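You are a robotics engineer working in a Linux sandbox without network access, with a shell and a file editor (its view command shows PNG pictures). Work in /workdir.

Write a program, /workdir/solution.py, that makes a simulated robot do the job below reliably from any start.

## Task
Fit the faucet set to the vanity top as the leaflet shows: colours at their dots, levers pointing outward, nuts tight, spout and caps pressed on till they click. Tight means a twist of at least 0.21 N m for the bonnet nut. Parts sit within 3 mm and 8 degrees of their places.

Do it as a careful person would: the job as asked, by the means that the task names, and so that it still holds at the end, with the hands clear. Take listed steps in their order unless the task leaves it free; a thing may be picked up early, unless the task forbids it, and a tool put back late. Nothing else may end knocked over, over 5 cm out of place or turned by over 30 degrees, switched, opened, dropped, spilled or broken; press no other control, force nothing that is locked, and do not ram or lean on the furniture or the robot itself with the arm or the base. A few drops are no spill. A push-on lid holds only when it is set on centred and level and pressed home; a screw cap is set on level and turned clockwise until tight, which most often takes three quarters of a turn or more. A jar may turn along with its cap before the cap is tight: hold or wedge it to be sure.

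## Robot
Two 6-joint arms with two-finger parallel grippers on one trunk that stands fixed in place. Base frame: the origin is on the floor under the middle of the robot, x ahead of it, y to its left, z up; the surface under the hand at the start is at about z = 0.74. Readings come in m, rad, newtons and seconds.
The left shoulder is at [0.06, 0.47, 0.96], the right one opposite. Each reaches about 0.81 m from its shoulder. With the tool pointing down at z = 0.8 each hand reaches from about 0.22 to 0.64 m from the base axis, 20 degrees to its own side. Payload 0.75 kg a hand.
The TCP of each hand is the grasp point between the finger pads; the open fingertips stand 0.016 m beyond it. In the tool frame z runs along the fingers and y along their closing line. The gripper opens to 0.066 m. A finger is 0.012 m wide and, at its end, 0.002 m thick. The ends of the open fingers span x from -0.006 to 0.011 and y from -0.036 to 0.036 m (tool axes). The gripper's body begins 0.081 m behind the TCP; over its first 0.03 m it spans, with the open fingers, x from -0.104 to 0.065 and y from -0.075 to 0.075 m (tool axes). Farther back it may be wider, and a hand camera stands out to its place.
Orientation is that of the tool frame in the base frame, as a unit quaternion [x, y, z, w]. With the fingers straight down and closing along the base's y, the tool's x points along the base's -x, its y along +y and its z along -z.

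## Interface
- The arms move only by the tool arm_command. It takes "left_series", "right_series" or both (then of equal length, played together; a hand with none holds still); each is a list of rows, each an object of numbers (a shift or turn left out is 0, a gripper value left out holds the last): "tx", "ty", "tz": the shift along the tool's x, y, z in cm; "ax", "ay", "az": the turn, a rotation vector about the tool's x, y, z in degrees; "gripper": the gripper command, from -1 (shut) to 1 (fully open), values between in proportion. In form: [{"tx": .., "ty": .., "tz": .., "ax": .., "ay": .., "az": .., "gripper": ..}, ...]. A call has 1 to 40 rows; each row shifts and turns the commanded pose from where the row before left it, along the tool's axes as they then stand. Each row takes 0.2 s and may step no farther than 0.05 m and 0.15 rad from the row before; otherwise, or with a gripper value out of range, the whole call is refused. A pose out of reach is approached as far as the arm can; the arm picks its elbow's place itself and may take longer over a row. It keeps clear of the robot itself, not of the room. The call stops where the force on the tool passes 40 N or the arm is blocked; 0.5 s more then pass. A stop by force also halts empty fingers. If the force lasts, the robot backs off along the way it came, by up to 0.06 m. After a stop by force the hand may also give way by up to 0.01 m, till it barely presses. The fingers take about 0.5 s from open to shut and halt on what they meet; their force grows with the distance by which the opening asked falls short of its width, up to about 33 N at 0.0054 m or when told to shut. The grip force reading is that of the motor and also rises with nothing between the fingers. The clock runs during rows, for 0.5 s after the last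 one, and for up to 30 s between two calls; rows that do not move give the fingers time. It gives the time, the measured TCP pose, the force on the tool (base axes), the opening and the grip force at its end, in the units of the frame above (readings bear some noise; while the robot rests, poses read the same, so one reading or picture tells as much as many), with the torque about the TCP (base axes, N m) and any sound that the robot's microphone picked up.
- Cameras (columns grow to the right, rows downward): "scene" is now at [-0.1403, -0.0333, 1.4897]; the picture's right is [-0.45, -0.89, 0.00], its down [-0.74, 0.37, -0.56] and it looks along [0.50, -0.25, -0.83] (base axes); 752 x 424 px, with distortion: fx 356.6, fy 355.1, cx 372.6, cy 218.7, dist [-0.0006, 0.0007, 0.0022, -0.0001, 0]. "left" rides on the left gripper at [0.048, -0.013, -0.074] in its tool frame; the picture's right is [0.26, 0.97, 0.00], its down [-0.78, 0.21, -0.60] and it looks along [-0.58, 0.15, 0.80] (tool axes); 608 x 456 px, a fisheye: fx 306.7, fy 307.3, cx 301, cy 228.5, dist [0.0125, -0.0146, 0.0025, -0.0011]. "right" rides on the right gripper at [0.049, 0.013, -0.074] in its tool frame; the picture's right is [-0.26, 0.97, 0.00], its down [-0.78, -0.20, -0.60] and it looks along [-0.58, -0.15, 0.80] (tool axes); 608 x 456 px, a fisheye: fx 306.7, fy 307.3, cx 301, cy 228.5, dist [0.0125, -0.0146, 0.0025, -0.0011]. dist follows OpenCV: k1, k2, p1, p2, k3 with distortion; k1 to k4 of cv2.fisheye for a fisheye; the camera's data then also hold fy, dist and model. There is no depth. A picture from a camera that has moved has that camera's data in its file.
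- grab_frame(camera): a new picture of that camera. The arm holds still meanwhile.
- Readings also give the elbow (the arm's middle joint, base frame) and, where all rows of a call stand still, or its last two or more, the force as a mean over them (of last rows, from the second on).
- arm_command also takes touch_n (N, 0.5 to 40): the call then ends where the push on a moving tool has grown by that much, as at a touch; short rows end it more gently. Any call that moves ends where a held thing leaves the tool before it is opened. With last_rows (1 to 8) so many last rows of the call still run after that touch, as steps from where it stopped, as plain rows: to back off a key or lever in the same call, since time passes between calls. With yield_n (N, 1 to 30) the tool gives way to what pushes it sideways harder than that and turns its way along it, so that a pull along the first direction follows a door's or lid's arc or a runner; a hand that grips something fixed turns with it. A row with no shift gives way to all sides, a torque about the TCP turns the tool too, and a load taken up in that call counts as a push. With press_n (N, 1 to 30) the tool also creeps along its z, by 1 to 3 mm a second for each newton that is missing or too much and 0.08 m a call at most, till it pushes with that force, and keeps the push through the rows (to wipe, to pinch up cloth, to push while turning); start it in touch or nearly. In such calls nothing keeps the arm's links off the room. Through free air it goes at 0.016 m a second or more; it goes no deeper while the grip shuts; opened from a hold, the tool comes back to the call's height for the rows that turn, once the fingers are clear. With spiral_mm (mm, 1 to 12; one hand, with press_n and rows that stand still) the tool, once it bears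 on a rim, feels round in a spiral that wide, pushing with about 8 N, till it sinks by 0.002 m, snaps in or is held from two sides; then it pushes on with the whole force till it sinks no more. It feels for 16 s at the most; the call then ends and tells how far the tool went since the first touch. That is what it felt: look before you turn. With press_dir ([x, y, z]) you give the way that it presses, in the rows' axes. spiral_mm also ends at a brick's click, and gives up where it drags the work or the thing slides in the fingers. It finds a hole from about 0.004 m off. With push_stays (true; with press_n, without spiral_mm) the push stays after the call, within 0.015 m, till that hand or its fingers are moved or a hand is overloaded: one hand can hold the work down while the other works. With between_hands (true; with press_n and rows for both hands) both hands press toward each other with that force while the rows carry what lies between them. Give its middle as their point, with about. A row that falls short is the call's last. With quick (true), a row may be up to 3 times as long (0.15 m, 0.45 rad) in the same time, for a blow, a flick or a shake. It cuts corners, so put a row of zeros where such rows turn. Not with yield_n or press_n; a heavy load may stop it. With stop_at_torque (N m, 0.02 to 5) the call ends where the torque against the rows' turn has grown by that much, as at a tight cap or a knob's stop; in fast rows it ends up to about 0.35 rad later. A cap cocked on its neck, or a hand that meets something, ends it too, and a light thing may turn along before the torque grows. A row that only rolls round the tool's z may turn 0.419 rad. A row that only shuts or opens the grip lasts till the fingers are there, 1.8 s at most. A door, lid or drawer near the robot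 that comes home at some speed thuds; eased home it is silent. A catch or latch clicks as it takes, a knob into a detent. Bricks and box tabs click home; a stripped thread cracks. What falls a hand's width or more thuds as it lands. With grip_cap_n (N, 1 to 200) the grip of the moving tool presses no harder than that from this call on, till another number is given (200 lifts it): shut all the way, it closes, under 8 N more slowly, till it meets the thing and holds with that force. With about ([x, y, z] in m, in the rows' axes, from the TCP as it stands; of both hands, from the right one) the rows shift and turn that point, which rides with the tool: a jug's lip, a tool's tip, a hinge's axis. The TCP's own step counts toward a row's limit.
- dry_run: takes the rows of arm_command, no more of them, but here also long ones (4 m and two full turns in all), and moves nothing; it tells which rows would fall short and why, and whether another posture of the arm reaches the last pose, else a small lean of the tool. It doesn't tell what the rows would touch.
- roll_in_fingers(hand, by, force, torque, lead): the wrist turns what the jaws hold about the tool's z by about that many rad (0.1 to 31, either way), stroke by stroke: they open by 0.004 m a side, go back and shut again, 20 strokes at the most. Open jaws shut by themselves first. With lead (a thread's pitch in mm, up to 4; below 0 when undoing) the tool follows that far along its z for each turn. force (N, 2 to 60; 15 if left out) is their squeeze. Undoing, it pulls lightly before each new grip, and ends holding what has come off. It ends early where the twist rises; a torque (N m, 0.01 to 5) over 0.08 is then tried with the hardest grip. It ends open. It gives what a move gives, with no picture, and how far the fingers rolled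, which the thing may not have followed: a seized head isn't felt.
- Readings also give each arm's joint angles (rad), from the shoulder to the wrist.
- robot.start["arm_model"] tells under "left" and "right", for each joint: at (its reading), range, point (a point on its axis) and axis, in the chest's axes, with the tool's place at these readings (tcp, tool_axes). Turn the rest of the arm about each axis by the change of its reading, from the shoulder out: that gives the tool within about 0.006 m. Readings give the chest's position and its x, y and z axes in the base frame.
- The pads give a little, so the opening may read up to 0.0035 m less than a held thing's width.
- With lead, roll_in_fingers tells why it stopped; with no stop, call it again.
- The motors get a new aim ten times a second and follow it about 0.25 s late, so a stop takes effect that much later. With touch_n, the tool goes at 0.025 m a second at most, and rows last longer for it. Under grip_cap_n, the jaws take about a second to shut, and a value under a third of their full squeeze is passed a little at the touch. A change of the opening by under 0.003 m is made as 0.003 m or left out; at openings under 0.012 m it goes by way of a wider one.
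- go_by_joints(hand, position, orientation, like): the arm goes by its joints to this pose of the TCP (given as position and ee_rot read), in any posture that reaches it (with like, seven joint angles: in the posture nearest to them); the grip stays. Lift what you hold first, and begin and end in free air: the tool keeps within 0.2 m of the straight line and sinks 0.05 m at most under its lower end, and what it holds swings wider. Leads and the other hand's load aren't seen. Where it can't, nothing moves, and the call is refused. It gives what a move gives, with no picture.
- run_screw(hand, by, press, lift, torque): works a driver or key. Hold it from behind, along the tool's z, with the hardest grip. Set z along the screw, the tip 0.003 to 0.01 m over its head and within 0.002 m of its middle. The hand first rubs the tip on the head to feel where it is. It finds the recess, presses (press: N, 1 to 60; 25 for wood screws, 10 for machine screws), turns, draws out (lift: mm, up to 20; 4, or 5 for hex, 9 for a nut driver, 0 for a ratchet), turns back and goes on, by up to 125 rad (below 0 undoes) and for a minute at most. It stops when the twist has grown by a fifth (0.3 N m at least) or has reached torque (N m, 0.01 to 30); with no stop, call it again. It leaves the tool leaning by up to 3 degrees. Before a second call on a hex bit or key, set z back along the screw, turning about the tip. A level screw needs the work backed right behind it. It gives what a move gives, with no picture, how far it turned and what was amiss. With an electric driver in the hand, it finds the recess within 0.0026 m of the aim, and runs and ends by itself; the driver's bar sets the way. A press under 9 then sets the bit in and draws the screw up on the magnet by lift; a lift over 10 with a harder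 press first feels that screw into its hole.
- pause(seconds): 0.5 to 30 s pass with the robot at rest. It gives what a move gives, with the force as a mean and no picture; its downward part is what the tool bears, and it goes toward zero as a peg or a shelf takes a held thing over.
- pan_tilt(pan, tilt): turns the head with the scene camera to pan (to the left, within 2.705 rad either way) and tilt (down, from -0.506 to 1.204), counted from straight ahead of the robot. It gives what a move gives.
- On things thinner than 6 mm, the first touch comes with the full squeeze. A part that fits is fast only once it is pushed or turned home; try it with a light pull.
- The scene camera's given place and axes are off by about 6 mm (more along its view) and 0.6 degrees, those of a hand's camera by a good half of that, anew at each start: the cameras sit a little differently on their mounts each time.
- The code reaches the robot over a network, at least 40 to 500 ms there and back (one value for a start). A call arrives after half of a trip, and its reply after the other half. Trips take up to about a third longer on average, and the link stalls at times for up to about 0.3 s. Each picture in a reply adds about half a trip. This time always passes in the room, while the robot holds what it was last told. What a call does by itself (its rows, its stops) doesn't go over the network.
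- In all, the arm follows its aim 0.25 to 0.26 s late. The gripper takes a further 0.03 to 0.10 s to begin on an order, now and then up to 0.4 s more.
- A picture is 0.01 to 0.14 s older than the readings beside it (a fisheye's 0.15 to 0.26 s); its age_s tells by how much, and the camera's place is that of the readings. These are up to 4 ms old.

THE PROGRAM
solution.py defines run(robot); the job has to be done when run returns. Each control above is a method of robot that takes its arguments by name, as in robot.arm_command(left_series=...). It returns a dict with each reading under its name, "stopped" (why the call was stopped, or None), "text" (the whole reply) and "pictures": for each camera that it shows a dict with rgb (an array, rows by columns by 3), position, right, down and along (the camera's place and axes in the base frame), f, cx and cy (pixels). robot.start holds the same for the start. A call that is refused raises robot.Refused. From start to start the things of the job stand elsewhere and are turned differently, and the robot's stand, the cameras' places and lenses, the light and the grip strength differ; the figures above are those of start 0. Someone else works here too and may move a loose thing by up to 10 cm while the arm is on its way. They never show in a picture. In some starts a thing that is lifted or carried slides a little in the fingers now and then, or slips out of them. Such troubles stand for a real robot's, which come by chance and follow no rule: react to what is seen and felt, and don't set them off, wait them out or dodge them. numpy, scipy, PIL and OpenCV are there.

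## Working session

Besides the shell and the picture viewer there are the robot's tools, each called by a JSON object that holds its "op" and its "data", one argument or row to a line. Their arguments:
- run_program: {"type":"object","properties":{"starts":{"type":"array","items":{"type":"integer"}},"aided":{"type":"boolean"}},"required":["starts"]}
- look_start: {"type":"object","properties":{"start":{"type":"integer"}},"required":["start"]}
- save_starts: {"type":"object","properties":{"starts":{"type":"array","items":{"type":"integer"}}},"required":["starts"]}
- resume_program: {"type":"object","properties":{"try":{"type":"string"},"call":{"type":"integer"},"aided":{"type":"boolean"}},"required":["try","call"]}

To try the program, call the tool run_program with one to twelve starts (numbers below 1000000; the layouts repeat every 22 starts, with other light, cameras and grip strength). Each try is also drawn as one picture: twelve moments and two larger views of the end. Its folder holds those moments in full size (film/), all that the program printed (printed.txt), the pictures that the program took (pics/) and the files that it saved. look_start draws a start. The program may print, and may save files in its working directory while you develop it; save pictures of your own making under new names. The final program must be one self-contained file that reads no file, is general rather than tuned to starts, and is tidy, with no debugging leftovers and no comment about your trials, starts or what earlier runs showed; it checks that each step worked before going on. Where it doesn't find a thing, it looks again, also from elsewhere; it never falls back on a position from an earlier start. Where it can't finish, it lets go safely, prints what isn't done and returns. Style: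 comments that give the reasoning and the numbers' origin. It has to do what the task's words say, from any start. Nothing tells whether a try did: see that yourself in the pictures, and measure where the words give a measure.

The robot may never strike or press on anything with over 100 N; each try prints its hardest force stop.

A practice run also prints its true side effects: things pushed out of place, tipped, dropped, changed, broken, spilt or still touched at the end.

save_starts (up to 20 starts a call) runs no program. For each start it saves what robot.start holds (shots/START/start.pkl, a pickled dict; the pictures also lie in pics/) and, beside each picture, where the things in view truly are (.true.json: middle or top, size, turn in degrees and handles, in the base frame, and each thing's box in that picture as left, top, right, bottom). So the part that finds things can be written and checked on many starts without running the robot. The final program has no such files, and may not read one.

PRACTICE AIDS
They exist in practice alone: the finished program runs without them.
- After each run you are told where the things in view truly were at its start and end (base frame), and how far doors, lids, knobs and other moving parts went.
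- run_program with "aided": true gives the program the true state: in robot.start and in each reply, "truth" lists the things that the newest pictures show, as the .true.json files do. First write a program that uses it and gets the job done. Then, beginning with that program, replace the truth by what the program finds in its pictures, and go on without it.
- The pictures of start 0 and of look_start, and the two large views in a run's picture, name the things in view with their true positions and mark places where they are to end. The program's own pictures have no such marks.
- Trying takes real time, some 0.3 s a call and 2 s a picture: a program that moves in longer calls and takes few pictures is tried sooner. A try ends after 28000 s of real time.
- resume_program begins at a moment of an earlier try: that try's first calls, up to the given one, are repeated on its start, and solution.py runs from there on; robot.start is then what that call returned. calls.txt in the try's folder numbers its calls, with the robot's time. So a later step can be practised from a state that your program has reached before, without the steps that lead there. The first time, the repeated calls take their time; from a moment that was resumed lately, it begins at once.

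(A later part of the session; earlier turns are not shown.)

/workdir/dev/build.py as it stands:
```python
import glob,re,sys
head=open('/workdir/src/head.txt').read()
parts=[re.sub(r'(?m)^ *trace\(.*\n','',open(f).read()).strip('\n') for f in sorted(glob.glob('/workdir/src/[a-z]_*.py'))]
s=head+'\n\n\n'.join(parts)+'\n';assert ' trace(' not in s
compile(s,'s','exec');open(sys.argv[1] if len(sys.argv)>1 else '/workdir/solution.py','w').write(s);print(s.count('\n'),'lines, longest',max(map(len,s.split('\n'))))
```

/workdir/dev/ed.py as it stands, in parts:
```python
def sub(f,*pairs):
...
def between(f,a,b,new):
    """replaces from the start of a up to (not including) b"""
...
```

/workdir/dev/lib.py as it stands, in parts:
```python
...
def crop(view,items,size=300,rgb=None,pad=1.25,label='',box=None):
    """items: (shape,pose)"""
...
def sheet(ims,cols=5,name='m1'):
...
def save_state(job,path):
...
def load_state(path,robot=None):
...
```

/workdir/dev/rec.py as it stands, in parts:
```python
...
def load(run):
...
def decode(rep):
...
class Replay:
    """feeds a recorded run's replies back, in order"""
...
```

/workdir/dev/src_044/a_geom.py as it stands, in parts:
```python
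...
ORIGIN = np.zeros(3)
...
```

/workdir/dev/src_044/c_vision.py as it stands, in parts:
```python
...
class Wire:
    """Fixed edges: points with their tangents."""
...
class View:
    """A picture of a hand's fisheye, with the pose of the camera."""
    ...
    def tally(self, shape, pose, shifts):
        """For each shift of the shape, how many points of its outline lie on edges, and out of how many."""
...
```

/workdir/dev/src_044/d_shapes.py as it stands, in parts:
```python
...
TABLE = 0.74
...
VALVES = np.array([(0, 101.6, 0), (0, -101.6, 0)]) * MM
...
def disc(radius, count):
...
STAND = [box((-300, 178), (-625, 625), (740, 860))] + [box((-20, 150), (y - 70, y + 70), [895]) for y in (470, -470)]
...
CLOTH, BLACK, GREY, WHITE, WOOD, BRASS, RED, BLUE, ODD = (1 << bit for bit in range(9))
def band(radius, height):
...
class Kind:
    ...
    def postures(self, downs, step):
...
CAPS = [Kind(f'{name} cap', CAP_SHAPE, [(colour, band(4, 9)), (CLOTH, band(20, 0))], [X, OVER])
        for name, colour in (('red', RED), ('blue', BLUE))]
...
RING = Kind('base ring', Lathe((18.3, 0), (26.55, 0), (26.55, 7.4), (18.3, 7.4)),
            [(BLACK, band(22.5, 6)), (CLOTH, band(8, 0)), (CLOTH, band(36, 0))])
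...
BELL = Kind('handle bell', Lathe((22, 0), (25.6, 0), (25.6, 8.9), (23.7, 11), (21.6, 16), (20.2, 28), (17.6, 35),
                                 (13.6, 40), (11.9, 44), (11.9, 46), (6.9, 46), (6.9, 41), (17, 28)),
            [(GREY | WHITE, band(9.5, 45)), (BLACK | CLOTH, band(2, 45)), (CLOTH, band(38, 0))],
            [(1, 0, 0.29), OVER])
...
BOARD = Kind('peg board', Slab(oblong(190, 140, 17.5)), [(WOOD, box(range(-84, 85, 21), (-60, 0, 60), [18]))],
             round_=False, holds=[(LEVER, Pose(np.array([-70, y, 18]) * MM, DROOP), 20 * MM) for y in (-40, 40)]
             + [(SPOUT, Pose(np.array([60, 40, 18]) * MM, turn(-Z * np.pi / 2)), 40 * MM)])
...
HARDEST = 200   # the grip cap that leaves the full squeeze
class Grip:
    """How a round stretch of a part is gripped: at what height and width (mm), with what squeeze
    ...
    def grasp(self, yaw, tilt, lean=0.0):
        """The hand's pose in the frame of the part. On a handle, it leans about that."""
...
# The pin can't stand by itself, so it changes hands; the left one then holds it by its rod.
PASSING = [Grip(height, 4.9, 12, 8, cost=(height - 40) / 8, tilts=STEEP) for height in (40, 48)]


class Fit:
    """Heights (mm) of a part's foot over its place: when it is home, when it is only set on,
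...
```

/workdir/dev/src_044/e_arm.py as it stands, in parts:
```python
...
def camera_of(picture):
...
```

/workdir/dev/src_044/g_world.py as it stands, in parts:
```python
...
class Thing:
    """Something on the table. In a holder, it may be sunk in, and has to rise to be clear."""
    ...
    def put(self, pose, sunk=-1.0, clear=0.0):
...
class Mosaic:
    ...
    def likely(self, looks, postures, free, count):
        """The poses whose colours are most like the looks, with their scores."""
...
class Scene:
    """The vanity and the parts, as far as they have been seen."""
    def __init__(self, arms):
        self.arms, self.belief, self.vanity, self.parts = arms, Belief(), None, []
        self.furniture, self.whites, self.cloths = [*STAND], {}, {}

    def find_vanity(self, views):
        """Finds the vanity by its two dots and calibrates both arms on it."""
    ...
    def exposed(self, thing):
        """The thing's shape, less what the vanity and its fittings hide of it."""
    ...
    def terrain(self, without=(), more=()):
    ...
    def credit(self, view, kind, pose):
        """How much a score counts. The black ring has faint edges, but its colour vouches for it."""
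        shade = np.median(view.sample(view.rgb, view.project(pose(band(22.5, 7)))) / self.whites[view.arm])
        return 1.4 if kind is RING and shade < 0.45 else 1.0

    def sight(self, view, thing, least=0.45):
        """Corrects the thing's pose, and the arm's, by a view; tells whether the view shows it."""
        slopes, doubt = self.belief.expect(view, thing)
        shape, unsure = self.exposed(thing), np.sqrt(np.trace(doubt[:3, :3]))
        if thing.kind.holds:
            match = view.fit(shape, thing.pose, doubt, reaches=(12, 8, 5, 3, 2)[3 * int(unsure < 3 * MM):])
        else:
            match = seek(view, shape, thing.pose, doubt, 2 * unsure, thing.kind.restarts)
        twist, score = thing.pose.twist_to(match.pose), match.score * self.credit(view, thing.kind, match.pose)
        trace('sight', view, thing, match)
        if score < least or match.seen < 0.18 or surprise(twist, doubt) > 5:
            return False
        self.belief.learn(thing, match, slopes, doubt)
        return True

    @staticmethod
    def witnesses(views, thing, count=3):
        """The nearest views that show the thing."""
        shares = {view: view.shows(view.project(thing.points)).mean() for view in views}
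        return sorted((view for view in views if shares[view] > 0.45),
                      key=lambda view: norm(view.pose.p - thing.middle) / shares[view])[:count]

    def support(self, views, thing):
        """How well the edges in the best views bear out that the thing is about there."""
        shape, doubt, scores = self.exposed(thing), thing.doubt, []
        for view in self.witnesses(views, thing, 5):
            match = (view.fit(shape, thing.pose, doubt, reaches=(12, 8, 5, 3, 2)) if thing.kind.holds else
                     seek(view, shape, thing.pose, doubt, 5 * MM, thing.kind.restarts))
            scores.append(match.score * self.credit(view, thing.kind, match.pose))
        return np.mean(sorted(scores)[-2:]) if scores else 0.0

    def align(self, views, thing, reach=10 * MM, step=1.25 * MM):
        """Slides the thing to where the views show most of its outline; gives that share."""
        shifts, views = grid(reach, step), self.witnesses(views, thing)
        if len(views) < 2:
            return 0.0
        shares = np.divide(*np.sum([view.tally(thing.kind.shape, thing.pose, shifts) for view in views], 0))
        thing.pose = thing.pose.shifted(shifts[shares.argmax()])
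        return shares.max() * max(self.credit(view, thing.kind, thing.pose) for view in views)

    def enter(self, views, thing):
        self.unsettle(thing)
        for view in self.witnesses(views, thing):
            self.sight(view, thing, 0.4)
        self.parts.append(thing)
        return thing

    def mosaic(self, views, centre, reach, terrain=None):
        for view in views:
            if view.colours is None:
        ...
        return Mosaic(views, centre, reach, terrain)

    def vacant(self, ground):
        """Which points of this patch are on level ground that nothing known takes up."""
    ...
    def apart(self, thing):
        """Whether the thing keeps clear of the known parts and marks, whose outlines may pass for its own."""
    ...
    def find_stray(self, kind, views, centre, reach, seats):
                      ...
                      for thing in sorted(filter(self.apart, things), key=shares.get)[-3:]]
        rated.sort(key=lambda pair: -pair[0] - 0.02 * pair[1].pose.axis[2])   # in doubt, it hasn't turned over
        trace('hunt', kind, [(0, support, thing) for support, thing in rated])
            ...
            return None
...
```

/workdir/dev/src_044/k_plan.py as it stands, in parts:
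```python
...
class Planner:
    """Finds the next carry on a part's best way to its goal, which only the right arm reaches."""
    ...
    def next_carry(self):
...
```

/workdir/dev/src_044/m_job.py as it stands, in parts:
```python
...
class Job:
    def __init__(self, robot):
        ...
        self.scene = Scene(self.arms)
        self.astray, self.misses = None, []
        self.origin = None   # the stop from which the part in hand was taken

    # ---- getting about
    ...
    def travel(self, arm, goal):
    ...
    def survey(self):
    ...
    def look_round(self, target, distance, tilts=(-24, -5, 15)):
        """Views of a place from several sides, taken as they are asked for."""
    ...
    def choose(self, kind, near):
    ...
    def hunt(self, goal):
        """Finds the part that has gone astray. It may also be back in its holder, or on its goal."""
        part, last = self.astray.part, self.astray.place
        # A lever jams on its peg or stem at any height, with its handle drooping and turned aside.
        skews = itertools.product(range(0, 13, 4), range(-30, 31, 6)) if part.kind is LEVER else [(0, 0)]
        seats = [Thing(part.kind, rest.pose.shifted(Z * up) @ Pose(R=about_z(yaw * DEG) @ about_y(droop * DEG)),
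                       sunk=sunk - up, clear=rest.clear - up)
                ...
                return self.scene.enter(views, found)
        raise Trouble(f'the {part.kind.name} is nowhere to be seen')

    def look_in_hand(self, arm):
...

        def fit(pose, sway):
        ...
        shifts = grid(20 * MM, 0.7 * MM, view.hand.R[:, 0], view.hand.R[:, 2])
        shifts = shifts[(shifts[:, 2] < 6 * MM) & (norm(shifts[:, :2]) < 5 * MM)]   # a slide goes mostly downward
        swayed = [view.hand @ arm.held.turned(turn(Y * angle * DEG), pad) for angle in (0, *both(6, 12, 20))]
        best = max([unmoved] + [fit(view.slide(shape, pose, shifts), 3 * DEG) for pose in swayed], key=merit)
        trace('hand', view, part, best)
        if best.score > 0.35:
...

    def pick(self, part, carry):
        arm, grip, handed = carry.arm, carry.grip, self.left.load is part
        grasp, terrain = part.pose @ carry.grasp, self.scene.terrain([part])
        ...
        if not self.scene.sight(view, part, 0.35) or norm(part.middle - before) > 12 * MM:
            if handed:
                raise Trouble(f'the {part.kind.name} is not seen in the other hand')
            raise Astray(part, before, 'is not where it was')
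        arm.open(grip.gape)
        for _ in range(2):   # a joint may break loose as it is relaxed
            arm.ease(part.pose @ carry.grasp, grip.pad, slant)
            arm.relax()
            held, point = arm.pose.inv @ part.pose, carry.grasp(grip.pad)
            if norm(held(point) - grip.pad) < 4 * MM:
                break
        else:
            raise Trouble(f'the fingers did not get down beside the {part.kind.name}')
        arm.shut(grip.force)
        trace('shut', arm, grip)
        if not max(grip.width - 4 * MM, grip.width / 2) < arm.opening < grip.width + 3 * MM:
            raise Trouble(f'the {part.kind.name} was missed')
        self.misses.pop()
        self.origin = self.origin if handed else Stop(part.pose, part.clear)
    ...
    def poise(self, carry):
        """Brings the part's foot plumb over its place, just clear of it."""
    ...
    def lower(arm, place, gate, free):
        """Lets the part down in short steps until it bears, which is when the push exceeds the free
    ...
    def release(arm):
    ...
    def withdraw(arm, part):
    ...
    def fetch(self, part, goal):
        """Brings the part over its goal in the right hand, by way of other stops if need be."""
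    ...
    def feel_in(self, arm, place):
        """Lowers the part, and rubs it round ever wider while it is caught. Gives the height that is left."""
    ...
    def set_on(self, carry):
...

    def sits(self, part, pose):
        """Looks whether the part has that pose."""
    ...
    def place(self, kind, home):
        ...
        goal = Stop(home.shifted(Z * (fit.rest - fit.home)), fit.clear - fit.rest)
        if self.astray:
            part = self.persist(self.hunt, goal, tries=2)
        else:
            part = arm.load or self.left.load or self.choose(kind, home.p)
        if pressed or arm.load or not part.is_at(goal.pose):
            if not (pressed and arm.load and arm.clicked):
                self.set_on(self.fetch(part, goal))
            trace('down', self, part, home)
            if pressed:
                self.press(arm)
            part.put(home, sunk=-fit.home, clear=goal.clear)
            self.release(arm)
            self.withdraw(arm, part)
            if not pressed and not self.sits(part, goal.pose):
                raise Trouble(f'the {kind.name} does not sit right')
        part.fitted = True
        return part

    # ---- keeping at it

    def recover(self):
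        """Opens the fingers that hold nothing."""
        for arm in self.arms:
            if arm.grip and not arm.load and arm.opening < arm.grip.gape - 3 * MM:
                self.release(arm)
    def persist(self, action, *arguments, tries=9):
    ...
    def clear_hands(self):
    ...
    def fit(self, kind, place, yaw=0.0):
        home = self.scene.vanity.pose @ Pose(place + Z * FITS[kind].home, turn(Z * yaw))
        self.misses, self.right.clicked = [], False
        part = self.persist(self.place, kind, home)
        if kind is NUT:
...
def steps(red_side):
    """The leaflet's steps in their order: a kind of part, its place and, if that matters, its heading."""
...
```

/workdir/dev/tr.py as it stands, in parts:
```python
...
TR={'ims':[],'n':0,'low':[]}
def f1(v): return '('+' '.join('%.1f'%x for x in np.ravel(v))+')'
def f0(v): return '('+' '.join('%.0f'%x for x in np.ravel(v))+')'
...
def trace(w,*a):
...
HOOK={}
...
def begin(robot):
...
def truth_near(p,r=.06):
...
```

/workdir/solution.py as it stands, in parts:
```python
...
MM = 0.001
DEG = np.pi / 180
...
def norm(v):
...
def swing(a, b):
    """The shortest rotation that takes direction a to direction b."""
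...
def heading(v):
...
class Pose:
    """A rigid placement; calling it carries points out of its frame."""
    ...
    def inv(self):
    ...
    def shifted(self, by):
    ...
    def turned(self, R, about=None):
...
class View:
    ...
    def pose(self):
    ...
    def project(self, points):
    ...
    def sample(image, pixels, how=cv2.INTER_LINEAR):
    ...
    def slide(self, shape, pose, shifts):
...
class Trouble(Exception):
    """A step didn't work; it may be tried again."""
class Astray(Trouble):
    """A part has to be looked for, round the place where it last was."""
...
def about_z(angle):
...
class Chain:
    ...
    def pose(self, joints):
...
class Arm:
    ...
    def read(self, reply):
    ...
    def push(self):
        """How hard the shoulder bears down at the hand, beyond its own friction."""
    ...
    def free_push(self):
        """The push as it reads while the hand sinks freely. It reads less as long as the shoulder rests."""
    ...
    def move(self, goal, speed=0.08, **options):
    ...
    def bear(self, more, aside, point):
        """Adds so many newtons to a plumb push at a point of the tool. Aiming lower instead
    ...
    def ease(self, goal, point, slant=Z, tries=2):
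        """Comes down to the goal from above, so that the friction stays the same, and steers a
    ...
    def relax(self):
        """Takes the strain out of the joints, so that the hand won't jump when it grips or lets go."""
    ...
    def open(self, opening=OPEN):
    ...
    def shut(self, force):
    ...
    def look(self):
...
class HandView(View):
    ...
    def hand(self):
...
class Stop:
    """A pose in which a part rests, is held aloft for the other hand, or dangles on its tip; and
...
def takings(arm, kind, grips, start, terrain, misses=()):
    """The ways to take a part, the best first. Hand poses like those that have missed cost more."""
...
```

View /workdir/pics/m1.png

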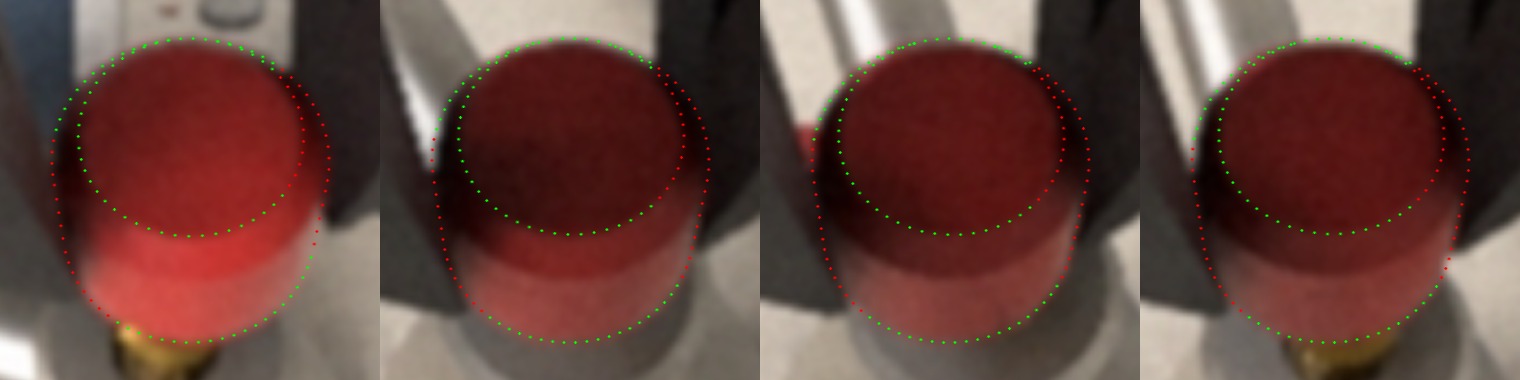

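```bash
cd /workdir; cat > /tmp/e4.py <<'E'
exec(open('dev/ed.py').read())
sub('src/m_job.py',
'''        self.astray, self.misses = None, []
        self.origin = None   # the stop from which the part in hand was taken
''','''        self.part = self.origin = None   # the part that is being fitted, and the stop from which it was taken
        self.astray, self.misses = None, []
''',
'''        part, last = self.astray.part, self.astray.place
''','''        part, last = self.astray.part, self.astray.place
        if part.holder:
            self.scene.follow_holder(list(self.look_round(part.holder.middle, 0.3)), part)
''',
'''        raise Trouble(f'the {part.kind.name} is nowhere to be seen')
''','''        self.scene.phantoms.clear()
        raise Trouble(f'the {part.kind.name} is nowhere to be seen')
''',
'''        shifts = shifts[(shifts[:, 2] < 6 * MM) & (norm(shifts[:, :2]) < 5 * MM)]   # a slide goes mostly downward
''','''        downward = shifts[(shifts[:, 2] < 6 * MM) & (norm(shifts[:, :2]) < 5 * MM)]
''',
'''        best = max([unmoved] + [fit(view.slide(shape, pose, shifts), 3 * DEG) for pose in swayed], key=merit)
''','''        best = max([unmoved] + [fit(view.slide(shape, pose, downward), 3 * DEG) for pose in swayed], key=merit)
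        if best.score < 0.6:   # only a part that has met something slides any other way
            pushed = max((fit(view.slide(shape, pose, shifts), 3 * DEG) for pose in swayed), key=merit)
            best = pushed if pushed.score > max(0.5, best.score + 0.15) else best
''',
'''    def pick(self, part, carry):
''','''    def seize(self, part, carry, slant):
        """Comes down and grips the part; gives its pose in the hand."""
        arm, grip = carry.arm, carry.grip
        arm.open(grip.gape)
        for _ in range(2):   # a joint may break loose as it is relaxed
            arm.ease(part.pose @ carry.grasp, grip.pad, slant)
            arm.relax()
            held, point = arm.pose.inv @ part.pose, carry.grasp(grip.pad)
            if norm(held(point) - grip.pad) < 4 * MM:
                break
        else:
            raise Trouble(f'the fingers did not get down beside the {part.kind.name}')
        arm.shut(grip.force)
        trace('shut', arm, grip)
        if not max(grip.width - 4 * MM, grip.width / 2) < arm.opening < grip.width + 3 * MM:
            if self.left.load is part:
                raise Trouble(f'the {part.kind.name} did not change hands')
            self.scene.phantoms.append(part)
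            raise Astray(part, part.middle, 'was missed')
        # The fingers have centred the part and set it parallel to their faces.
        held = held.turned(swing(held.R @ grip.axis, held.R @ grip.axis * [1, 0, 1]), held(point))
        return held.shifted(-Y * held(point)[1])

    def pick(self, part, carry):
''')
between('src/m_job.py','''        arm.open(grip.gape)
        for _ in range(2):   # a joint may break loose as it is relaxed
            arm.ease(part.pose @ carry.grasp, grip.pad, slant)
            arm.relax()
            held, point = arm.pose.inv @ part.pose, carry.grasp(grip.pad)
            if norm(held(point) - grip.pad) < 4 * MM:
                break
        else:
            raise Trouble(f'the fingers did not get down beside the {part.kind.name}')
        arm.shut(grip.force)
        trace('shut', arm, grip)
        if not max(grip.width - 4 * MM, grip.width / 2) < arm.opening < grip.width + 3 * MM:
            raise Trouble(f'the {part.kind.name} was missed')
''','''        if handed:
            self.release(self.left)''','''        try:
            arm.held = self.seize(part, carry, slant)
        except Trouble:
            self.release(arm)
            arm.move(hover)
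            raise
        self.misses.pop()
        arm.load, self.origin = part, self.origin if handed else Stop(part.pose, part.clear)
''')
between('src/m_job.py','''    @staticmethod
    def press(arm):''','''    def sits(self''','''    @staticmethod
    def press(arm):
        """Pushes plumb down, ever harder, till something clicks."""
        start = arm.pose(arm.grip.pad)
        for _ in range(16):
            trace('press', arm, start - arm.pose(arm.grip.pad))
            if arm.clicked or arm.push() > 26:   # push fits take 24 N at the most
                return
            arm.bear(3, 0.7 * (start - arm.pose(arm.grip.pad)), arm.grip.pad)

    def press_from_above(self, arm, cap):
        """For a cap that slides in the fingers before it clicks."""
        for way in takings(arm, cap.kind, THUMB, Stop(cap.pose), self.scene.terrain([cap]))[:1]:
            arm.grip, arm.held, hand = way.grip, Pose(way.grip.pad), cap.pose @ way.grasp
            arm.open(0)
            self.travel(arm, hand.shifted(Z * 20 * MM))
            arm.ease(hand.shifted(Z * 7 * MM), arm.held.p)
            self.lower(arm, hand(arm.held.p), 5 * MM, arm.free_push())
            self.press(arm)
            arm.relax()
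            self.withdraw(arm, cap)

''')
between('src/m_job.py','''        if self.astray:
            part = self.persist''','''    # ---- keeping at it''','''        if self.astray:
            self.part = self.persist(self.hunt, goal, tries=2)
        part = self.part = self.part or self.choose(kind, home.p)
        # A part that merely seems to have fallen into its place is taken up again: only a grip proves it there.
        if not (pressed and arm.clicked and (arm.load or norm(part.pose.p - home.p) < 6 * MM)):
            arm.clicked = False
            self.set_on(self.fetch(part, goal))
            trace('down', self, part, home)
            if pressed:
                arm.shut(HARDEST)
                self.press(arm)
        part.put(home, sunk=-fit.home, clear=goal.clear)
        self.release(arm)
        self.withdraw(arm, part)
        if kind in CAPS and not arm.clicked:
            self.press_from_above(arm, part)
        if pressed and not arm.clicked:
            raise Astray(part, home.p, 'did not click')
        if not pressed and not self.sits(part, goal.pose):
            raise Trouble(f'the {kind.name} does not sit right')
        part.fitted = True
        return part

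''')
sub('src/m_job.py','tries=9','tries=12','''        self.misses, self.right.clicked = [], False
''','''        self.part, self.misses, self.scene.phantoms, self.right.clicked = None, [], [], False
''')
sub('src/d_shapes.py','''for height in (40, 48)]
''','''for height in (40, 48)]
# The shut fingertips on top of a cap; tilted ones bear with their low corner.
THUMB = [Grip(13.5, 0, 0, 16, tilts=(0,)), Grip(13.5, 0, 0, 16, before=9, tilts=range(8, 49, 8))]
''')
sub('src/g_world.py','''        self.furniture, self.whites, self.cloths = [*STAND], {}, {}
''','''        self.furniture, self.whites, self.cloths = [*STAND], {}, {}
        self.phantoms = []   # what was seen, but not felt by the fingers
''',
'''        """How much a score counts. The black ring has faint edges, but its colour vouches for it."""
        shade = np.median(view.sample(view.rgb, view.project(pose(band(22.5, 7)))) / self.whites[view.arm])
        return 1.4 if kind is RING and shade < 0.45 else 1.0
''','''        """How much a score counts. The black ring has faint edges, but its colour vouches for it.
        A ring with a nut above it has much the outline of a bell, but brass has far less blue."""
        def shades(points):
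            return view.sample(view.rgb, view.project(pose(points))) / self.whites[view.arm]

        if kind is BELL:
            _, green, blue = np.median(shades(band(10, 23)), 0)
            return 0.5 if blue < 0.5 * green else 1.0
        return 1.4 if kind is RING and np.median(shades(band(22.5, 7))) < 0.45 else 1.0
''',
'''    def mosaic(self, views''','''    def follow_holder(self, views, stray):
        """A stray part's holder may have been pushed aside, with all that is on it."""
        holder, before = stray.holder, stray.holder.pose
        if self.align(views, holder, 0.1, 2 * MM) < 1.15 * self.align(views, Thing(holder.kind, before), 3 * MM):
            holder.pose = before
            return
        self.parts.remove(holder)
        self.enter(views, holder)
        for part in (stray, *self.parts):
            if part.holder is holder:
                part.pose = holder.pose @ before.inv @ part.pose

    def mosaic(self, views''',
'''        rated.sort(key=lambda pair: -pair[0] - 0.02''','''        rated = [(score - 0.1 * sum(norm(thing.middle - phantom.middle) < 12 * MM for phantom in self.phantoms), thing)
                 for score, thing in rated]
        rated.sort(key=lambda pair: -pair[0] - 0.02''')
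E
python3 /tmp/e4.py && python3 dev/build.py && python3 dev/unused.py
cat > dev/faults.py <<'E'
exec(open('/workdir/dev/lib.py').read());exec(open('/workdir/dev/tr.py').read())
def done(job,part,end): print(TR['r'].n,'  done',part.kind.name,'|',truth_near(end.p,.03))
def sits(job,part,off,skew): print(TR['r'].n,'  sits',f1(off*1000),f1(skew/DEG))
HOOK.update(down=lambda *a:0,done=done,sits=sits)
def pin_test(job,S):
    arm=job.right;orig=Job.set_on
    def probe(self,carry):
        Job.set_on=orig
        for force in (12,25):
            arm.shut(force)
            for ang in (0,180,90):
                self.poise(carry);e=about_z(heading(arm.pose.axis)+ang*DEG)[:,0]*5*MM
                arm.held=arm.pose.inv@(arm.pose@arm.held).shifted(-e)
                arm.ease(carry.end.shifted(Z*34*MM)@arm.held.inv,arm.held.p)
                h=self.feel_in(arm,carry.end.p);arm.look();trace('PROBE',force,ang,h*1000,truth_near(carry.end.p,.025))
        self.poise(carry);orig(self,carry)
    Job.set_on=probe;job.fit(*S[15])
def cap_test(job,S):
    for i in (0,2,5): job.fit(*S[i])
    # the bell is dropped beside its place and thought to be at the valve
    bell=job.choose(BELL,job.scene.vanity.pose(S[8][1]));job.scene.parts.remove(bell)
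    job.astray=Astray(bell,job.scene.vanity.pose(S[8][1]),'test');job.fit(*S[8])
    # the board is thought to stand 15 mm off
    for p in job.scene.parts:
        if BOARD in (p.kind,p.holder and p.holder.kind): p.pose=p.pose.shifted([.015,.006,0])
    job.fit(*S[10])
    orig=Job.press
    def skip(arm): Job.press=staticmethod(orig)
    Job.press=staticmethod(skip);job.fit(*S[12])
def run(robot):
    robot,st=begin(robot)
    try:
        job=Job(robot);job.survey();TR['go']=1;S=steps(job.scene.red_side)
        (pin_test if st==305 else cap_test)(job,S);job.clear_hands()
    except Exception: trace('fail');traceback.print_exc(limit=-3,file=sys.stdout)
E
cp dev/faults.py solution.py
```

```text
2265 lines, longest 120
2254 run
59 __call__
62 __matmul__
outline {'eye', 'spacing'}
outline {'spacing'}
```

{"op": "run_program", "data": {
  "starts": [305,311],
  "aided": true
}}

```text
start 305: the program ran to its end; ended at 980 s after 454 calls; force stops 0; side effects: none; picture: runs/045_start305/film.png
truly, at the start (base frame, m): red-banded cartridge middle [0.577, -0.014, 0.782], turned -61.0 degrees; handle bell middle [0.433, 0.028, 0.763], turned -95.0 degrees; faucet lever middle [0.589, -0.639, 0.766], turned -123.0 degrees; blue-banded cartridge middle [0.518, 0.091, 0.782], turned -61.0 degrees; handle bell middle [0.435, -0.748, 0.763], turned -58.0 degrees; faucet lever middle [0.656, -0.683, 0.766], turned -123.0 degrees; base ring middle [0.353, -0.115, 0.744], turned -108.0 degrees; base ring middle [0.296, -0.632, 0.744], turned -66.0 degrees; base ring middle [0.313, 0.04, 0.744], turned -101.0 degrees; seal sleeve middle [0.236, -0.034, 0.749], turned -114.0 degrees; lift pin middle [0.547, 0.038, 0.79], turned -61.0 degrees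; drain stopper middle [0.302, -0.79, 0.762], turned -87.0 degrees; bonnet nut middle [0.435, -0.076, 0.749], turned -97.0 degrees; red index cap middle [0.245, -0.71, 0.747], turned -73.0 degrees; blue index cap middle [0.373, 0.027, 0.747], turned -59.0 degrees; faucet spout middle [0.569, -0.746, 0.829], turned -123.0 degrees
truly, at the end (base frame, m): red-banded cartridge middle [0.577, -0.014, 0.782], turned -61.0 degrees; handle bell middle [0.433, 0.028, 0.763], turned -95.0 degrees; faucet lever middle [0.589, -0.639, 0.766], turned -123.0 degrees; blue-banded cartridge middle [0.518, 0.091, 0.782], turned -61.0 degrees; handle bell middle [0.435, -0.748, 0.763], turned -58.0 degrees; faucet lever middle [0.656, -0.683, 0.766], turned -123.0 degrees; base ring middle [0.353, -0.115, 0.744], turned -108.0 degrees; base ring middle [0.296, -0.632, 0.744], turned -66.0 degrees; base ring middle [0.313, 0.04, 0.744], turned -101.0 degrees; bonnet nut middle [0.435, -0.076, 0.749], turned -97.0 degrees; blue index cap middle [0.373, 0.027, 0.747], turned -59.0 degrees; faucet spout middle [0.569, -0.746, 0.829], turned -123.0 degrees; peg board middle [0.601, -0.694, 0.766], turned -123.0 degrees

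start 311: the program ran to its end; ended at 1326 s after 523 calls; force stops 0; side effects: none; picture: runs/045_start311/film.png
truly, at the start (base frame, m): red-banded cartridge middle [0.567, 0.038, 0.782], turned -117.0 degrees; handle bell middle [0.484, 0.054, 0.763], turned -87.0 degrees; faucet lever middle [0.526, -0.668, 0.766], turned -78.0 degrees; blue-banded cartridge middle [0.621, 0.146, 0.782], turned -117.0 degrees; handle bell middle [0.393, -0.672, 0.763], turned -64.0 degrees; faucet lever middle [0.604, -0.651, 0.766], turned -78.0 degrees; base ring middle [0.39, -0.035, 0.744], turned -92.0 degrees; base ring middle [0.371, -0.583, 0.744], turned -76.0 degrees; base ring middle [0.394, 0.091, 0.744], turned -92.0 degrees; seal sleeve middle [0.317, -0.078, 0.749], turned -108.0 degrees; lift pin middle [0.594, 0.092, 0.79], turned -117.0 degrees; drain stopper middle [0.442, -0.755, 0.762], turned -100.0 degrees; bonnet nut middle [0.464, -0.031, 0.749], turned -106.0 degrees; red index cap middle [0.293, -0.67, 0.747], turned -70.0 degrees; bonnet nut middle [0.476, -0.554, 0.749], turned -106.0 degrees; blue index cap middle [0.453, 0.158, 0.747], turned -113.0 degrees
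truly, at the end (base frame, m): red-banded cartridge middle [0.528, -0.198, 0.867], turned -108.0 degrees; handle bell middle [0.393, -0.075, 0.761], turned 36.0 degrees; faucet lever middle [0.526, -0.668, 0.766], turned -78.0 degrees; handle bell middle [0.393, -0.672, 0.763], turned -64.0 degrees; faucet lever middle [0.604, -0.651, 0.766], turned -78.0 degrees; base ring middle [0.528, -0.198, 0.829], turned -62.0 degrees; base ring middle [0.371, -0.583, 0.744], turned -76.0 degrees; base ring middle [0.394, 0.091, 0.744], turned -92.0 degrees; drain stopper middle [0.442, -0.755, 0.762], turned -100.0 degrees; bonnet nut middle [0.528, -0.199, 0.853], turned 96.0 degrees; faucet spout middle [0.588, -0.757, 0.829], turned -78.0 degrees; peg board middle [0.573, -0.698, 0.766], turned -78.0 degrees
```

```bash
cd /workdir; python3 dev/build.py; grep -a -h "PROBE\|hand \|FAIL\|Error\|File\|done\|lower" runs/045_start305/out.txt | cut -c1-150; echo; sed -n '/done base ring/,$p' runs/045_start311/out.txt | grep -a -v "vanity" | cut -c1-190
```

```text
2265 lines, longest 120
54   hand 0.73/0.78 (3.6 -0.1 10.6) d (0.4 -0.1 1.0) rot (-0.1 -0.5 0.2) w12.1
59   ease (0.2 1.2 -0.4)0 62   hand 0.72/0.78 (3.7 -0.1 10.5) d (0.0 -0.0 -0.1) rot (0.0 -0.3 -0.0) w12.1
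66   ease (0.7 1.8 -0.5)0 (1.1 0.6 0.5)1  74   lower 4 free 0.7 max 2.6 (0.1 0.5 31.3)1 (0.7 0.7 30.1)1 (2.3 1.1 30.0)3
 81   lower 1 free 3.0 max 1.6 (1.3 0.9 29.0)3
 88   lower 1 free 4.2 max 1.4 (0.8 1.1 27.2)4
 96   lower 2 free 2.7 max 1.0 (0.1 1.0 24.6)3 (0.1 1.0 23.3)5
96   PROBE 12 0 (23.3) pin (521 -346 899) t1 y-73.0
98   hand 0.74/0.79 (0.2 0.1 2.8) d (-7.3 0.2 -4.5) rot (0.2 -2.6 -0.4) w12.1
102   ease (0.1 1.0 0.7)0 (0.4 0.3 0.1)0  119   lower 12 free 0.5 max 2.4 (0.7 -0.3 2.8)1 (1.0 -0.3 0.5)2 (2.4 -0.0 0.5)4
119   PROBE 12 180 (0.5) pin (516 -351 869) t3 y-73.0
121   hand 0.75/0.79 (-0.3 0.1 4.5) d (3.5 -0.0 -1.3) rot (0.3 -3.0 -0.5) w12.1
125   ease (0.1 -0.2 -1.2)0 (0.1 0.9 -0.9)1  133   lower 4 free 0.7 max 1.9 (-1.1 -0.8 30.6)1 (0.9 0.7 30.3)2 (1.8 0.7 30.1)5
 140   lower 1 free 4.3 max 1.4 (1.4 -0.5 27.9)4
 147   lower 1 free 3.6 max 1.5 (-0.2 1.5 26.1)4
 148   lower 1 free 3.9 max 3.8 (-3.4 -1.7 24.0)4
148   PROBE 12 90 (24.0) pin (513 -346 899) t1 y-71.0
151   hand 0.36/0.68 (-0.4 -5.1 2.3) d (-0.1 -0.1 -2.2) rot (0.7 0.3 -1.3) w9.5
155   ease (-0.3 1.1 0.5)0 (-0.6 -0.2 -0.1)0  173   lower 13 free 0.5 max 1.1 (-0.3 0.5 -1.6)1 (-0.6 0.9 -3.6)1 (-0.8 0.7 -5.9)1
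173   PROBE 25 0 (-5.9) pin (520 -341 870) t4 y-75.0
175   hand 0.31/0.67 (4.0 -4.8 -1.3) d (0.3 0.5 -0.8) rot (-0.3 0.2 0.7) w9.5
180   ease (0.3 -0.2 -0.5)1 (0.5 1.0 0.5)1  190   lower 6 free 0.7 max 2.4 (0.1 0.4 26.0)1 (0.1 0.2 23.3)0 (2.2 0.8 23.2)4
 197   lower 1 free 4.4 max 2.0 (1.8 0.8 23.1)4
 204   lower 1 free 4.0 max 1.9 (1.8 0.8 22.7)4
 211   lower 1 free 2.9 max 2.2 (2.1 0.6 22.6)3
211   PROBE 25 180 (22.6) pin (518 -344 899) t4 y-75.0
213   hand 0.31/0.68 (0.1 -4.8 0.5) d (0.5 0.2 -1.8) rot (0.0 0.2 -0.0) w9.4
217   ease (0.5 -0.1 -0.3)1 (0.3 0.1 0.1)1  234   lower 13 free 0.8 max 1.3 (0.7 0.3 -0.8)1 (0.8 0.3 -2.5)1 (0.2 -0.0 -5.0)1
234   PROBE 25 90 (-5.0) pin (514 -340 871) t4 y-75.0
236   hand 0.17/0.56 (-2.2 -9.8 3.3) d (-1.4 0.2 0.9) rot (0.1 -0.2 -0.2) w9.4
240   ease (-1.5 0.7 -1.2)0  252   lower 13 free 0.4 max 2.1 (1.6 0.6 -0.8)1 (1.5 0.4 -3.4)1 (2.0 0.7 -5.9)1
262   FAIL the lift pin is not seen in its place
357   FAIL the lift pin is nowhere to be seen
  File "/workdir/src/m_job.py", line 469, in persist
  File "/workdir/src/m_job.py", line 142, in hunt
  File "/workdir/src/m_job.py", line 435, in place
  File "/workdir/src/m_job.py", line 471, in persist
    trace('FAIL', trouble)
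  File "<string>", line 15, in trace
RuntimeError: too many: the lift pin is nowhere to be seen

308   done base ring | cartridge (528 -198 867) t0 y-108.0; ring (528 -198 829) t0 y-62.0; nut (528 -199 853) t0 y96.0
314   hunt handle bell 0.00/0.79(483 59 763 0) 0.00/0.33(579 -305 763 0) 0.00/0.30(537 -294 848 0)
321   hunt handle bell 0.00/0.72(484 58 763 0) 0.00/0.68(484 58 763 0) 0.00/0.68(484 58 763 0)
321   sight handle bell 0.67/1.00 (-0.3 0.4 0.8)
321   sight handle bell 0.72/1.00 (0.2 -0.8 -0.2)
321   sight handle bell 0.70/1.00 (-0.2 -0.7 -0.1)
321 PLAN handle bell (484 57 740) cost (1.4) t65 right g0 tilt 32/0 q (0.9 1.1 0.9 0.1 0.6 -0.2) (0.6 0.4 1.7 -0.1 0.4 0.1) to (528 -195 833)
325   sight handle bell 0.75/1.00 (0.1 0.5 0.6)
331   ease (-0.1 0.2 1.0)1 333   shut 42.3 of 42.5 12.8
336   FAIL the handle bell slipped out of the fingers
Trying again, as the handle bell slipped out of the fingers.
345   hunt handle bell 0.00/0.47(565 13 789 106) 0.00/0.46(566 12 789 106) 0.00/0.46(566 16 789 106)
351   hunt handle bell 0.00/0.43(528 -195 856 0) 0.00/0.31(589 56 789 106) 0.00/0.31(594 69 789 106)
357   hunt handle bell 0.00/0.36(528 -192 866 0) 0.00/0.34(528 -192 876 0) 0.00/0.34(530 -195 856 0)
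363   hunt handle bell 0.00/0.55(411 -296 798 0) 0.00/0.30(528 -195 871 0) 0.00/0.29(528 -195 861 0)
369   hunt handle bell 0.00/0.45(409 -297 798 0) 0.00/0.44(409 -297 798 0) 0.00/0.43(410 -298 798 0)
375   hunt handle bell 0.00/0.34(392 -79 763 0) 0.00/0.34(392 -79 763 0) 0.00/0.35(224 -32 761 106)
382   hunt handle bell 0.00/0.45(597 129 789 106) 0.00/0.37(561 64 789 106) 0.00/0.26(560 61 789 106)
388   hunt handle bell 0.00/0.30(220 251 761 106) 0.00/0.29(222 251 761 106) 0.00/0.29(223 252 761 106)
394   hunt handle bell 0.00/0.23(647 148 763 0) 0.00/0.12(637 207 763 0) 0.00/0.11(648 201 763 0)
401   hunt handle bell 0.00/0.37(616 -699 779 106) 0.00/0.31(609 -616 763 0) 0.00/0.28(603 -616 781 0)
407   hunt handle bell 0.00/0.25(259 -504 761 106) 0.00/0.24(260 -490 761 106) 0.00/0.22(260 -501 761 106)
413   hunt handle bell 0.00/0.26(903 -453 763 0) 0.00/0.28(903 -506 761 106) 0.00/0.23(751 -543 763 0)
419   hunt handle bell 0.00/0.30(539 -786 778 106) 0.00/0.29(537 -785 778 106) 0.00/0.23(545 -789 763 0)
425   hunt handle bell 0.00/0.29(232 -785 761 106) 0.00/0.28(232 -785 761 106) 0.00/0.26(224 -911 761 106)
431   hunt handle bell 0.00/0.27(630 -766 778 106) 0.00/0.25(620 -767 778 106) 0.00/0.18(649 -750 763 0)
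431   FAIL the handle bell is nowhere to be seen
Trying again, as the handle bell is nowhere to be seen.
437   hunt handle bell 0.00/0.40(410 -290 798 0) 0.00/0.39(562 18 789 106) 0.00/0.38(561 18 789 106)
443   hunt handle bell 0.00/0.37(558 28 789 106) 0.00/0.34(571 20 789 106) 0.00/0.31(575 59 789 106)
449   hunt handle bell 0.00/0.49(528 -195 861 0) 0.00/0.32(598 -173 761 106) 0.00/0.29(603 -199 761 106)
455   hunt handle bell 0.00/0.56(411 -296 798 0) 0.00/0.29(528 -195 861 0) 0.00/0.24(534 -292 848 0)
461   hunt handle bell 0.00/0.46(409 -297 798 0) 0.00/0.43(410 -298 798 0) 0.00/0.41(409 -295 798 0)
467   hunt handle bell 0.00/0.36(392 -79 763 0) 0.00/0.35(392 -79 763 0) 0.00/0.35(222 -33 761 106)
474   hunt handle bell 0.00/0.47(595 127 789 106) 0.00/0.30(561 63 789 106) 0.00/0.26(561 64 789 106)
480   hunt handle bell 0.00/0.31(216 285 761 106) 0.00/0.28(230 192 761 106) 0.00/0.25(221 283 761 106)
486   hunt handle bell 0.00/0.23(645 147 763 0) 0.00/0.13(643 205 763 0) 0.00/0.12(649 201 763 0)
493   hunt handle bell 0.00/0.37(616 -696 778 106) 0.00/0.34(617 -700 778 106) 0.00/0.30(608 -615 763 0)
499   hunt handle bell 0.00/0.26(260 -488 761 106) 0.00/0.24(260 -492 761 106) 0.00/0.20(225 -543 763 0)
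505   hunt handle bell 0.00/0.29(915 -501 761 106) 0.00/0.25(894 -457 763 0) 0.00/0.26(915 -501 761 106)
511   hunt handle bell 0.00/0.33(537 -779 778 106) 0.00/0.32(537 -783 778 106) 0.00/0.31(534 -783 778 106)
517   hunt handle bell 0.00/0.30(233 -790 761 106) 0.00/0.27(222 -897 761 106) 0.00/0.25(222 -897 761 106)
523   hunt handle bell 0.00/0.27(630 -766 778 106) 0.00/0.25(639 -762 778 106) 0.00/0.13(878 -689 763 0)
523   fail
Traceback (most recent call last):
  File "/workdir/src/m_job.py", line 469, in persist
    return action(*arguments)
  File "/workdir/src/m_job.py", line 142, in hunt
    raise Trouble(f'the {part.kind.name} is nowhere to be seen')
<run_path>.Trouble: the handle bell is nowhere to be seen

During handling of the above exception, another exception occurred:

Traceback (most recent call last):
  File "/workdir/src/m_job.py", line 435, in place
    self.part = self.persist(self.hunt, goal, tries=2)
                ~~~~~~~~~~~~^^^^^^^^^^^^^^^^^^^^^^^^^^
  File "/workdir/src/m_job.py", line 471, in persist
    trace('FAIL', trouble)
    ~~~~~^^^^^^^^^^^^^^^^^
  File "<string>", line 15, in trace
RuntimeError: too many: the handle bell is nowhere to be seen
```

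```bash
cd /workdir; cat dev/rec.py | cut -c1-200; cat > dev/w8.py <<'E'
exec(open('/workdir/dev/lib.py').read());exec(open('/workdir/dev/tr.py').read())
L=rec.load('045_start311');ims=[]
for n in range(337,390):
    if L[n][0]=='grab_frame':
        p=list(rec.decode(L[n][2])['pictures'].values())[0];v=View(p,camera_of(p));c=v.project(np.array([.393,-.075,.761]))
        if 0<c[0]<608 and 0<c[1]<456: ims.append(crop(v,[(Wire(disc(.1,4)),Pose([.393,-.075,.761]))],250,box=(*c,70),label=str(n)))
sheet(ims,6)
E
python3 dev/w8.py
```

```text
import pickle,gzip,cv2,numpy as np
class Rec:
    """logs every call (pictures by reference to their order)"""
    def __init__(s,robot):
        s.r=robot;s.start=robot.start;s.Refused=robot.Refused;s.f=open('rec.pkl','wb');s.n=0;s.put('start',{},robot.start)
    def put(s,name,kw,rep):
        rep=dict(rep);rep['pictures']={k:{**p,'rgb':cv2.imencode('.png',p['rgb'],[cv2.IMWRITE_PNG_COMPRESSION,1])[1]} for k,p in rep.get('pictures',{}).items()}
        pickle.dump((name,kw,rep),s.f);s.f.flush()
    def __getattr__(s,name):
        def call(**kw):
            rep=getattr(s.r,name)(**kw);s.n+=1;s.last=rep;s.put(name,kw,rep);return rep
        return call
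def load(run):
    out=[]
    with open(f'/workdir/runs/{run}/rec.pkl','rb') as f:
        while True:
            try: out.append(pickle.load(f))
            except (EOFError,pickle.UnpicklingError): return out
def decode(rep):
    return {**rep,'pictures':{k:{**p,'rgb':cv2.imdecode(p['rgb'],1)} for k,p in rep['pictures'].items()}}
class Replay:
    """feeds a recorded run's replies back, in order"""
    class Refused(Exception): pass
    def __init__(s,run): s.L=load(run);s.start=decode(s.L[0][2]);s.n=0
    def __getattr__(s,name):
        def call(**kw):
            s.n+=1;n,k,r=s.L[s.n];assert n==name,(s.n,n,name);return decode(r)
        return call
```

View /workdir/pics/m1.png

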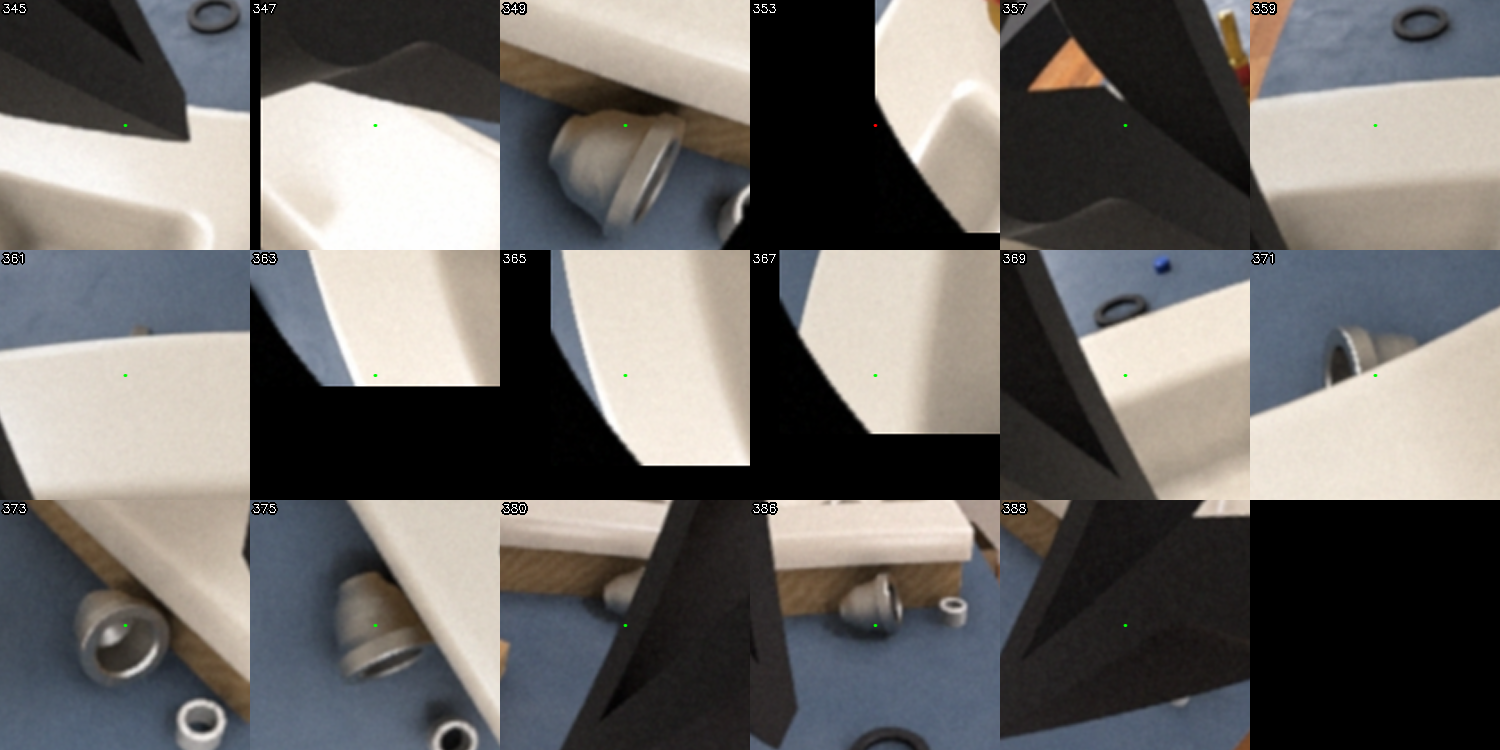

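```bash
cd /workdir; grep -n "def save_state" -A14 dev/lib.py | cut -c1-200; cat > dev/w9.py <<'E'
exec(open('/workdir/dev/faults.py').read())
def trace(*a): pass
R=rec.Replay('045_start311');job=Job(R);job.survey();S=steps(job.scene.red_side)
orig=Scene.find_stray;job.saved=[]
def spy(self,kind,views,centre,reach,seats):
    if R.n>340:
        job.saved.append((R.n,views,centre,reach,seats))
        if R.n>=375: save_state(job,'/tmp/bell311.pkl');sys.exit()
        if R.n!=363: return None
    return orig(self,kind,views,centre,reach,seats)
Scene.find_stray=spy
cap_test(job,S)
E
time python3 dev/w9.py
cat > dev/x1.py <<'E'
exec(open('/workdir/dev/lib.py').read());exec(open('/workdir/dev/tr.py').read())
def trace(*a): pass
job=load_state('/tmp/bell311.pkl');sc=job.scene
print(sc.vanity.pose.p,[(s[0],f0(s[2]*1000)) for s in job.saved])
n,views,centre,reach,seats=job.saved[-1]
T=[Thing(BELL,p.shifted([.393,-.072,TABLE])) for p in BELL.postures([BELL.falls[0]],12)]
sh={t:sc.align(views,t) for t in T}
for t in sorted(T,key=sh.get)[-3:]: print(f0(t.middle*1000),'share %.2f support %.2f'%(sh[t],sc.support(views,t)),[sc.credit(v,BELL,t.pose) for v in views],sc.apart(t),['%.2f'%np.divide(*v.tally(sc.exposed(t),t.pose,ORIGIN[None]))[0] for v in views])
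small=[p for p in sc.parts if not p.kind.holds];mo=sc.mosaic(views,centre,(reach+.05,)*2,sc.terrain(small));free=sc.vacant(mo.ground)&(norm((mo.ground-centre)[...,:2])<reach)
found=[pair for posture in BELL.postures([BELL.falls[0]],12) for pair in mo.likely([(ODD,BELL.points)],[posture],free,8)];found.sort(key=lambda p:-p[1])
print([(i,'%.2f'%s,f0(p(BELL.middle)*1000)) for i,(p,s) in enumerate(found) if norm(p(BELL.middle)-t.middle)<.03][:8],found[min(99,len(found)-1)][1])
ims=[crop(v,[(sc.exposed(t),t.pose)],250) for v in views]+[crop(v,[(sc.exposed(t),t.pose)],250,rgb=np.dstack([(v.colours&ODD>0)*200]*3),pad=2) for v in views];sheet(ims,6)
sc.enter(views,t);goal=Stop(sc.vanity.pose@Pose(VALVES[0]+Z*.008),.07)
try: c=Planner(sc,t,goal,[]).next_carry();print(c.arm.side,c.cost,c.end.p,c.end.axis)
except Trouble as e: print(e)
E
time python3 dev/x1.py
```

```text
57:def save_state(job,path):
58-    ids={id(v):k for k,v in _named().items()};ids[id(job.robot)]='robot'
59-    class P(pickle.Pickler):
60-        def persistent_id(s,o): return ids.get(id(o))
61-    P(open(path,'wb')).dump(job)
62-def load_state(path,robot=None):
63-    N={**_named(),'robot':robot}
64-    class U(pickle.Unpickler):
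65-        def persistent_load(s,k): return N[k]
66-    return U(open(path,'rb')).load()
Trying again, as the handle bell slipped out of the fingers.
real	1m19.842s
user	1m17.898s
sys	0m0.744s
Traceback (most recent call last):
  File "/workdir/dev/x1.py", line 3, in <module>
    job=load_state('/tmp/bell311.pkl');sc=job.scene
  File "<string>", line 66, in load_state
TypeError: Astray.__init__() missing 2 required positional arguments: 'place' and 'why'

real	0m1.147s
user	0m1.103s
sys	0m0.112s
```

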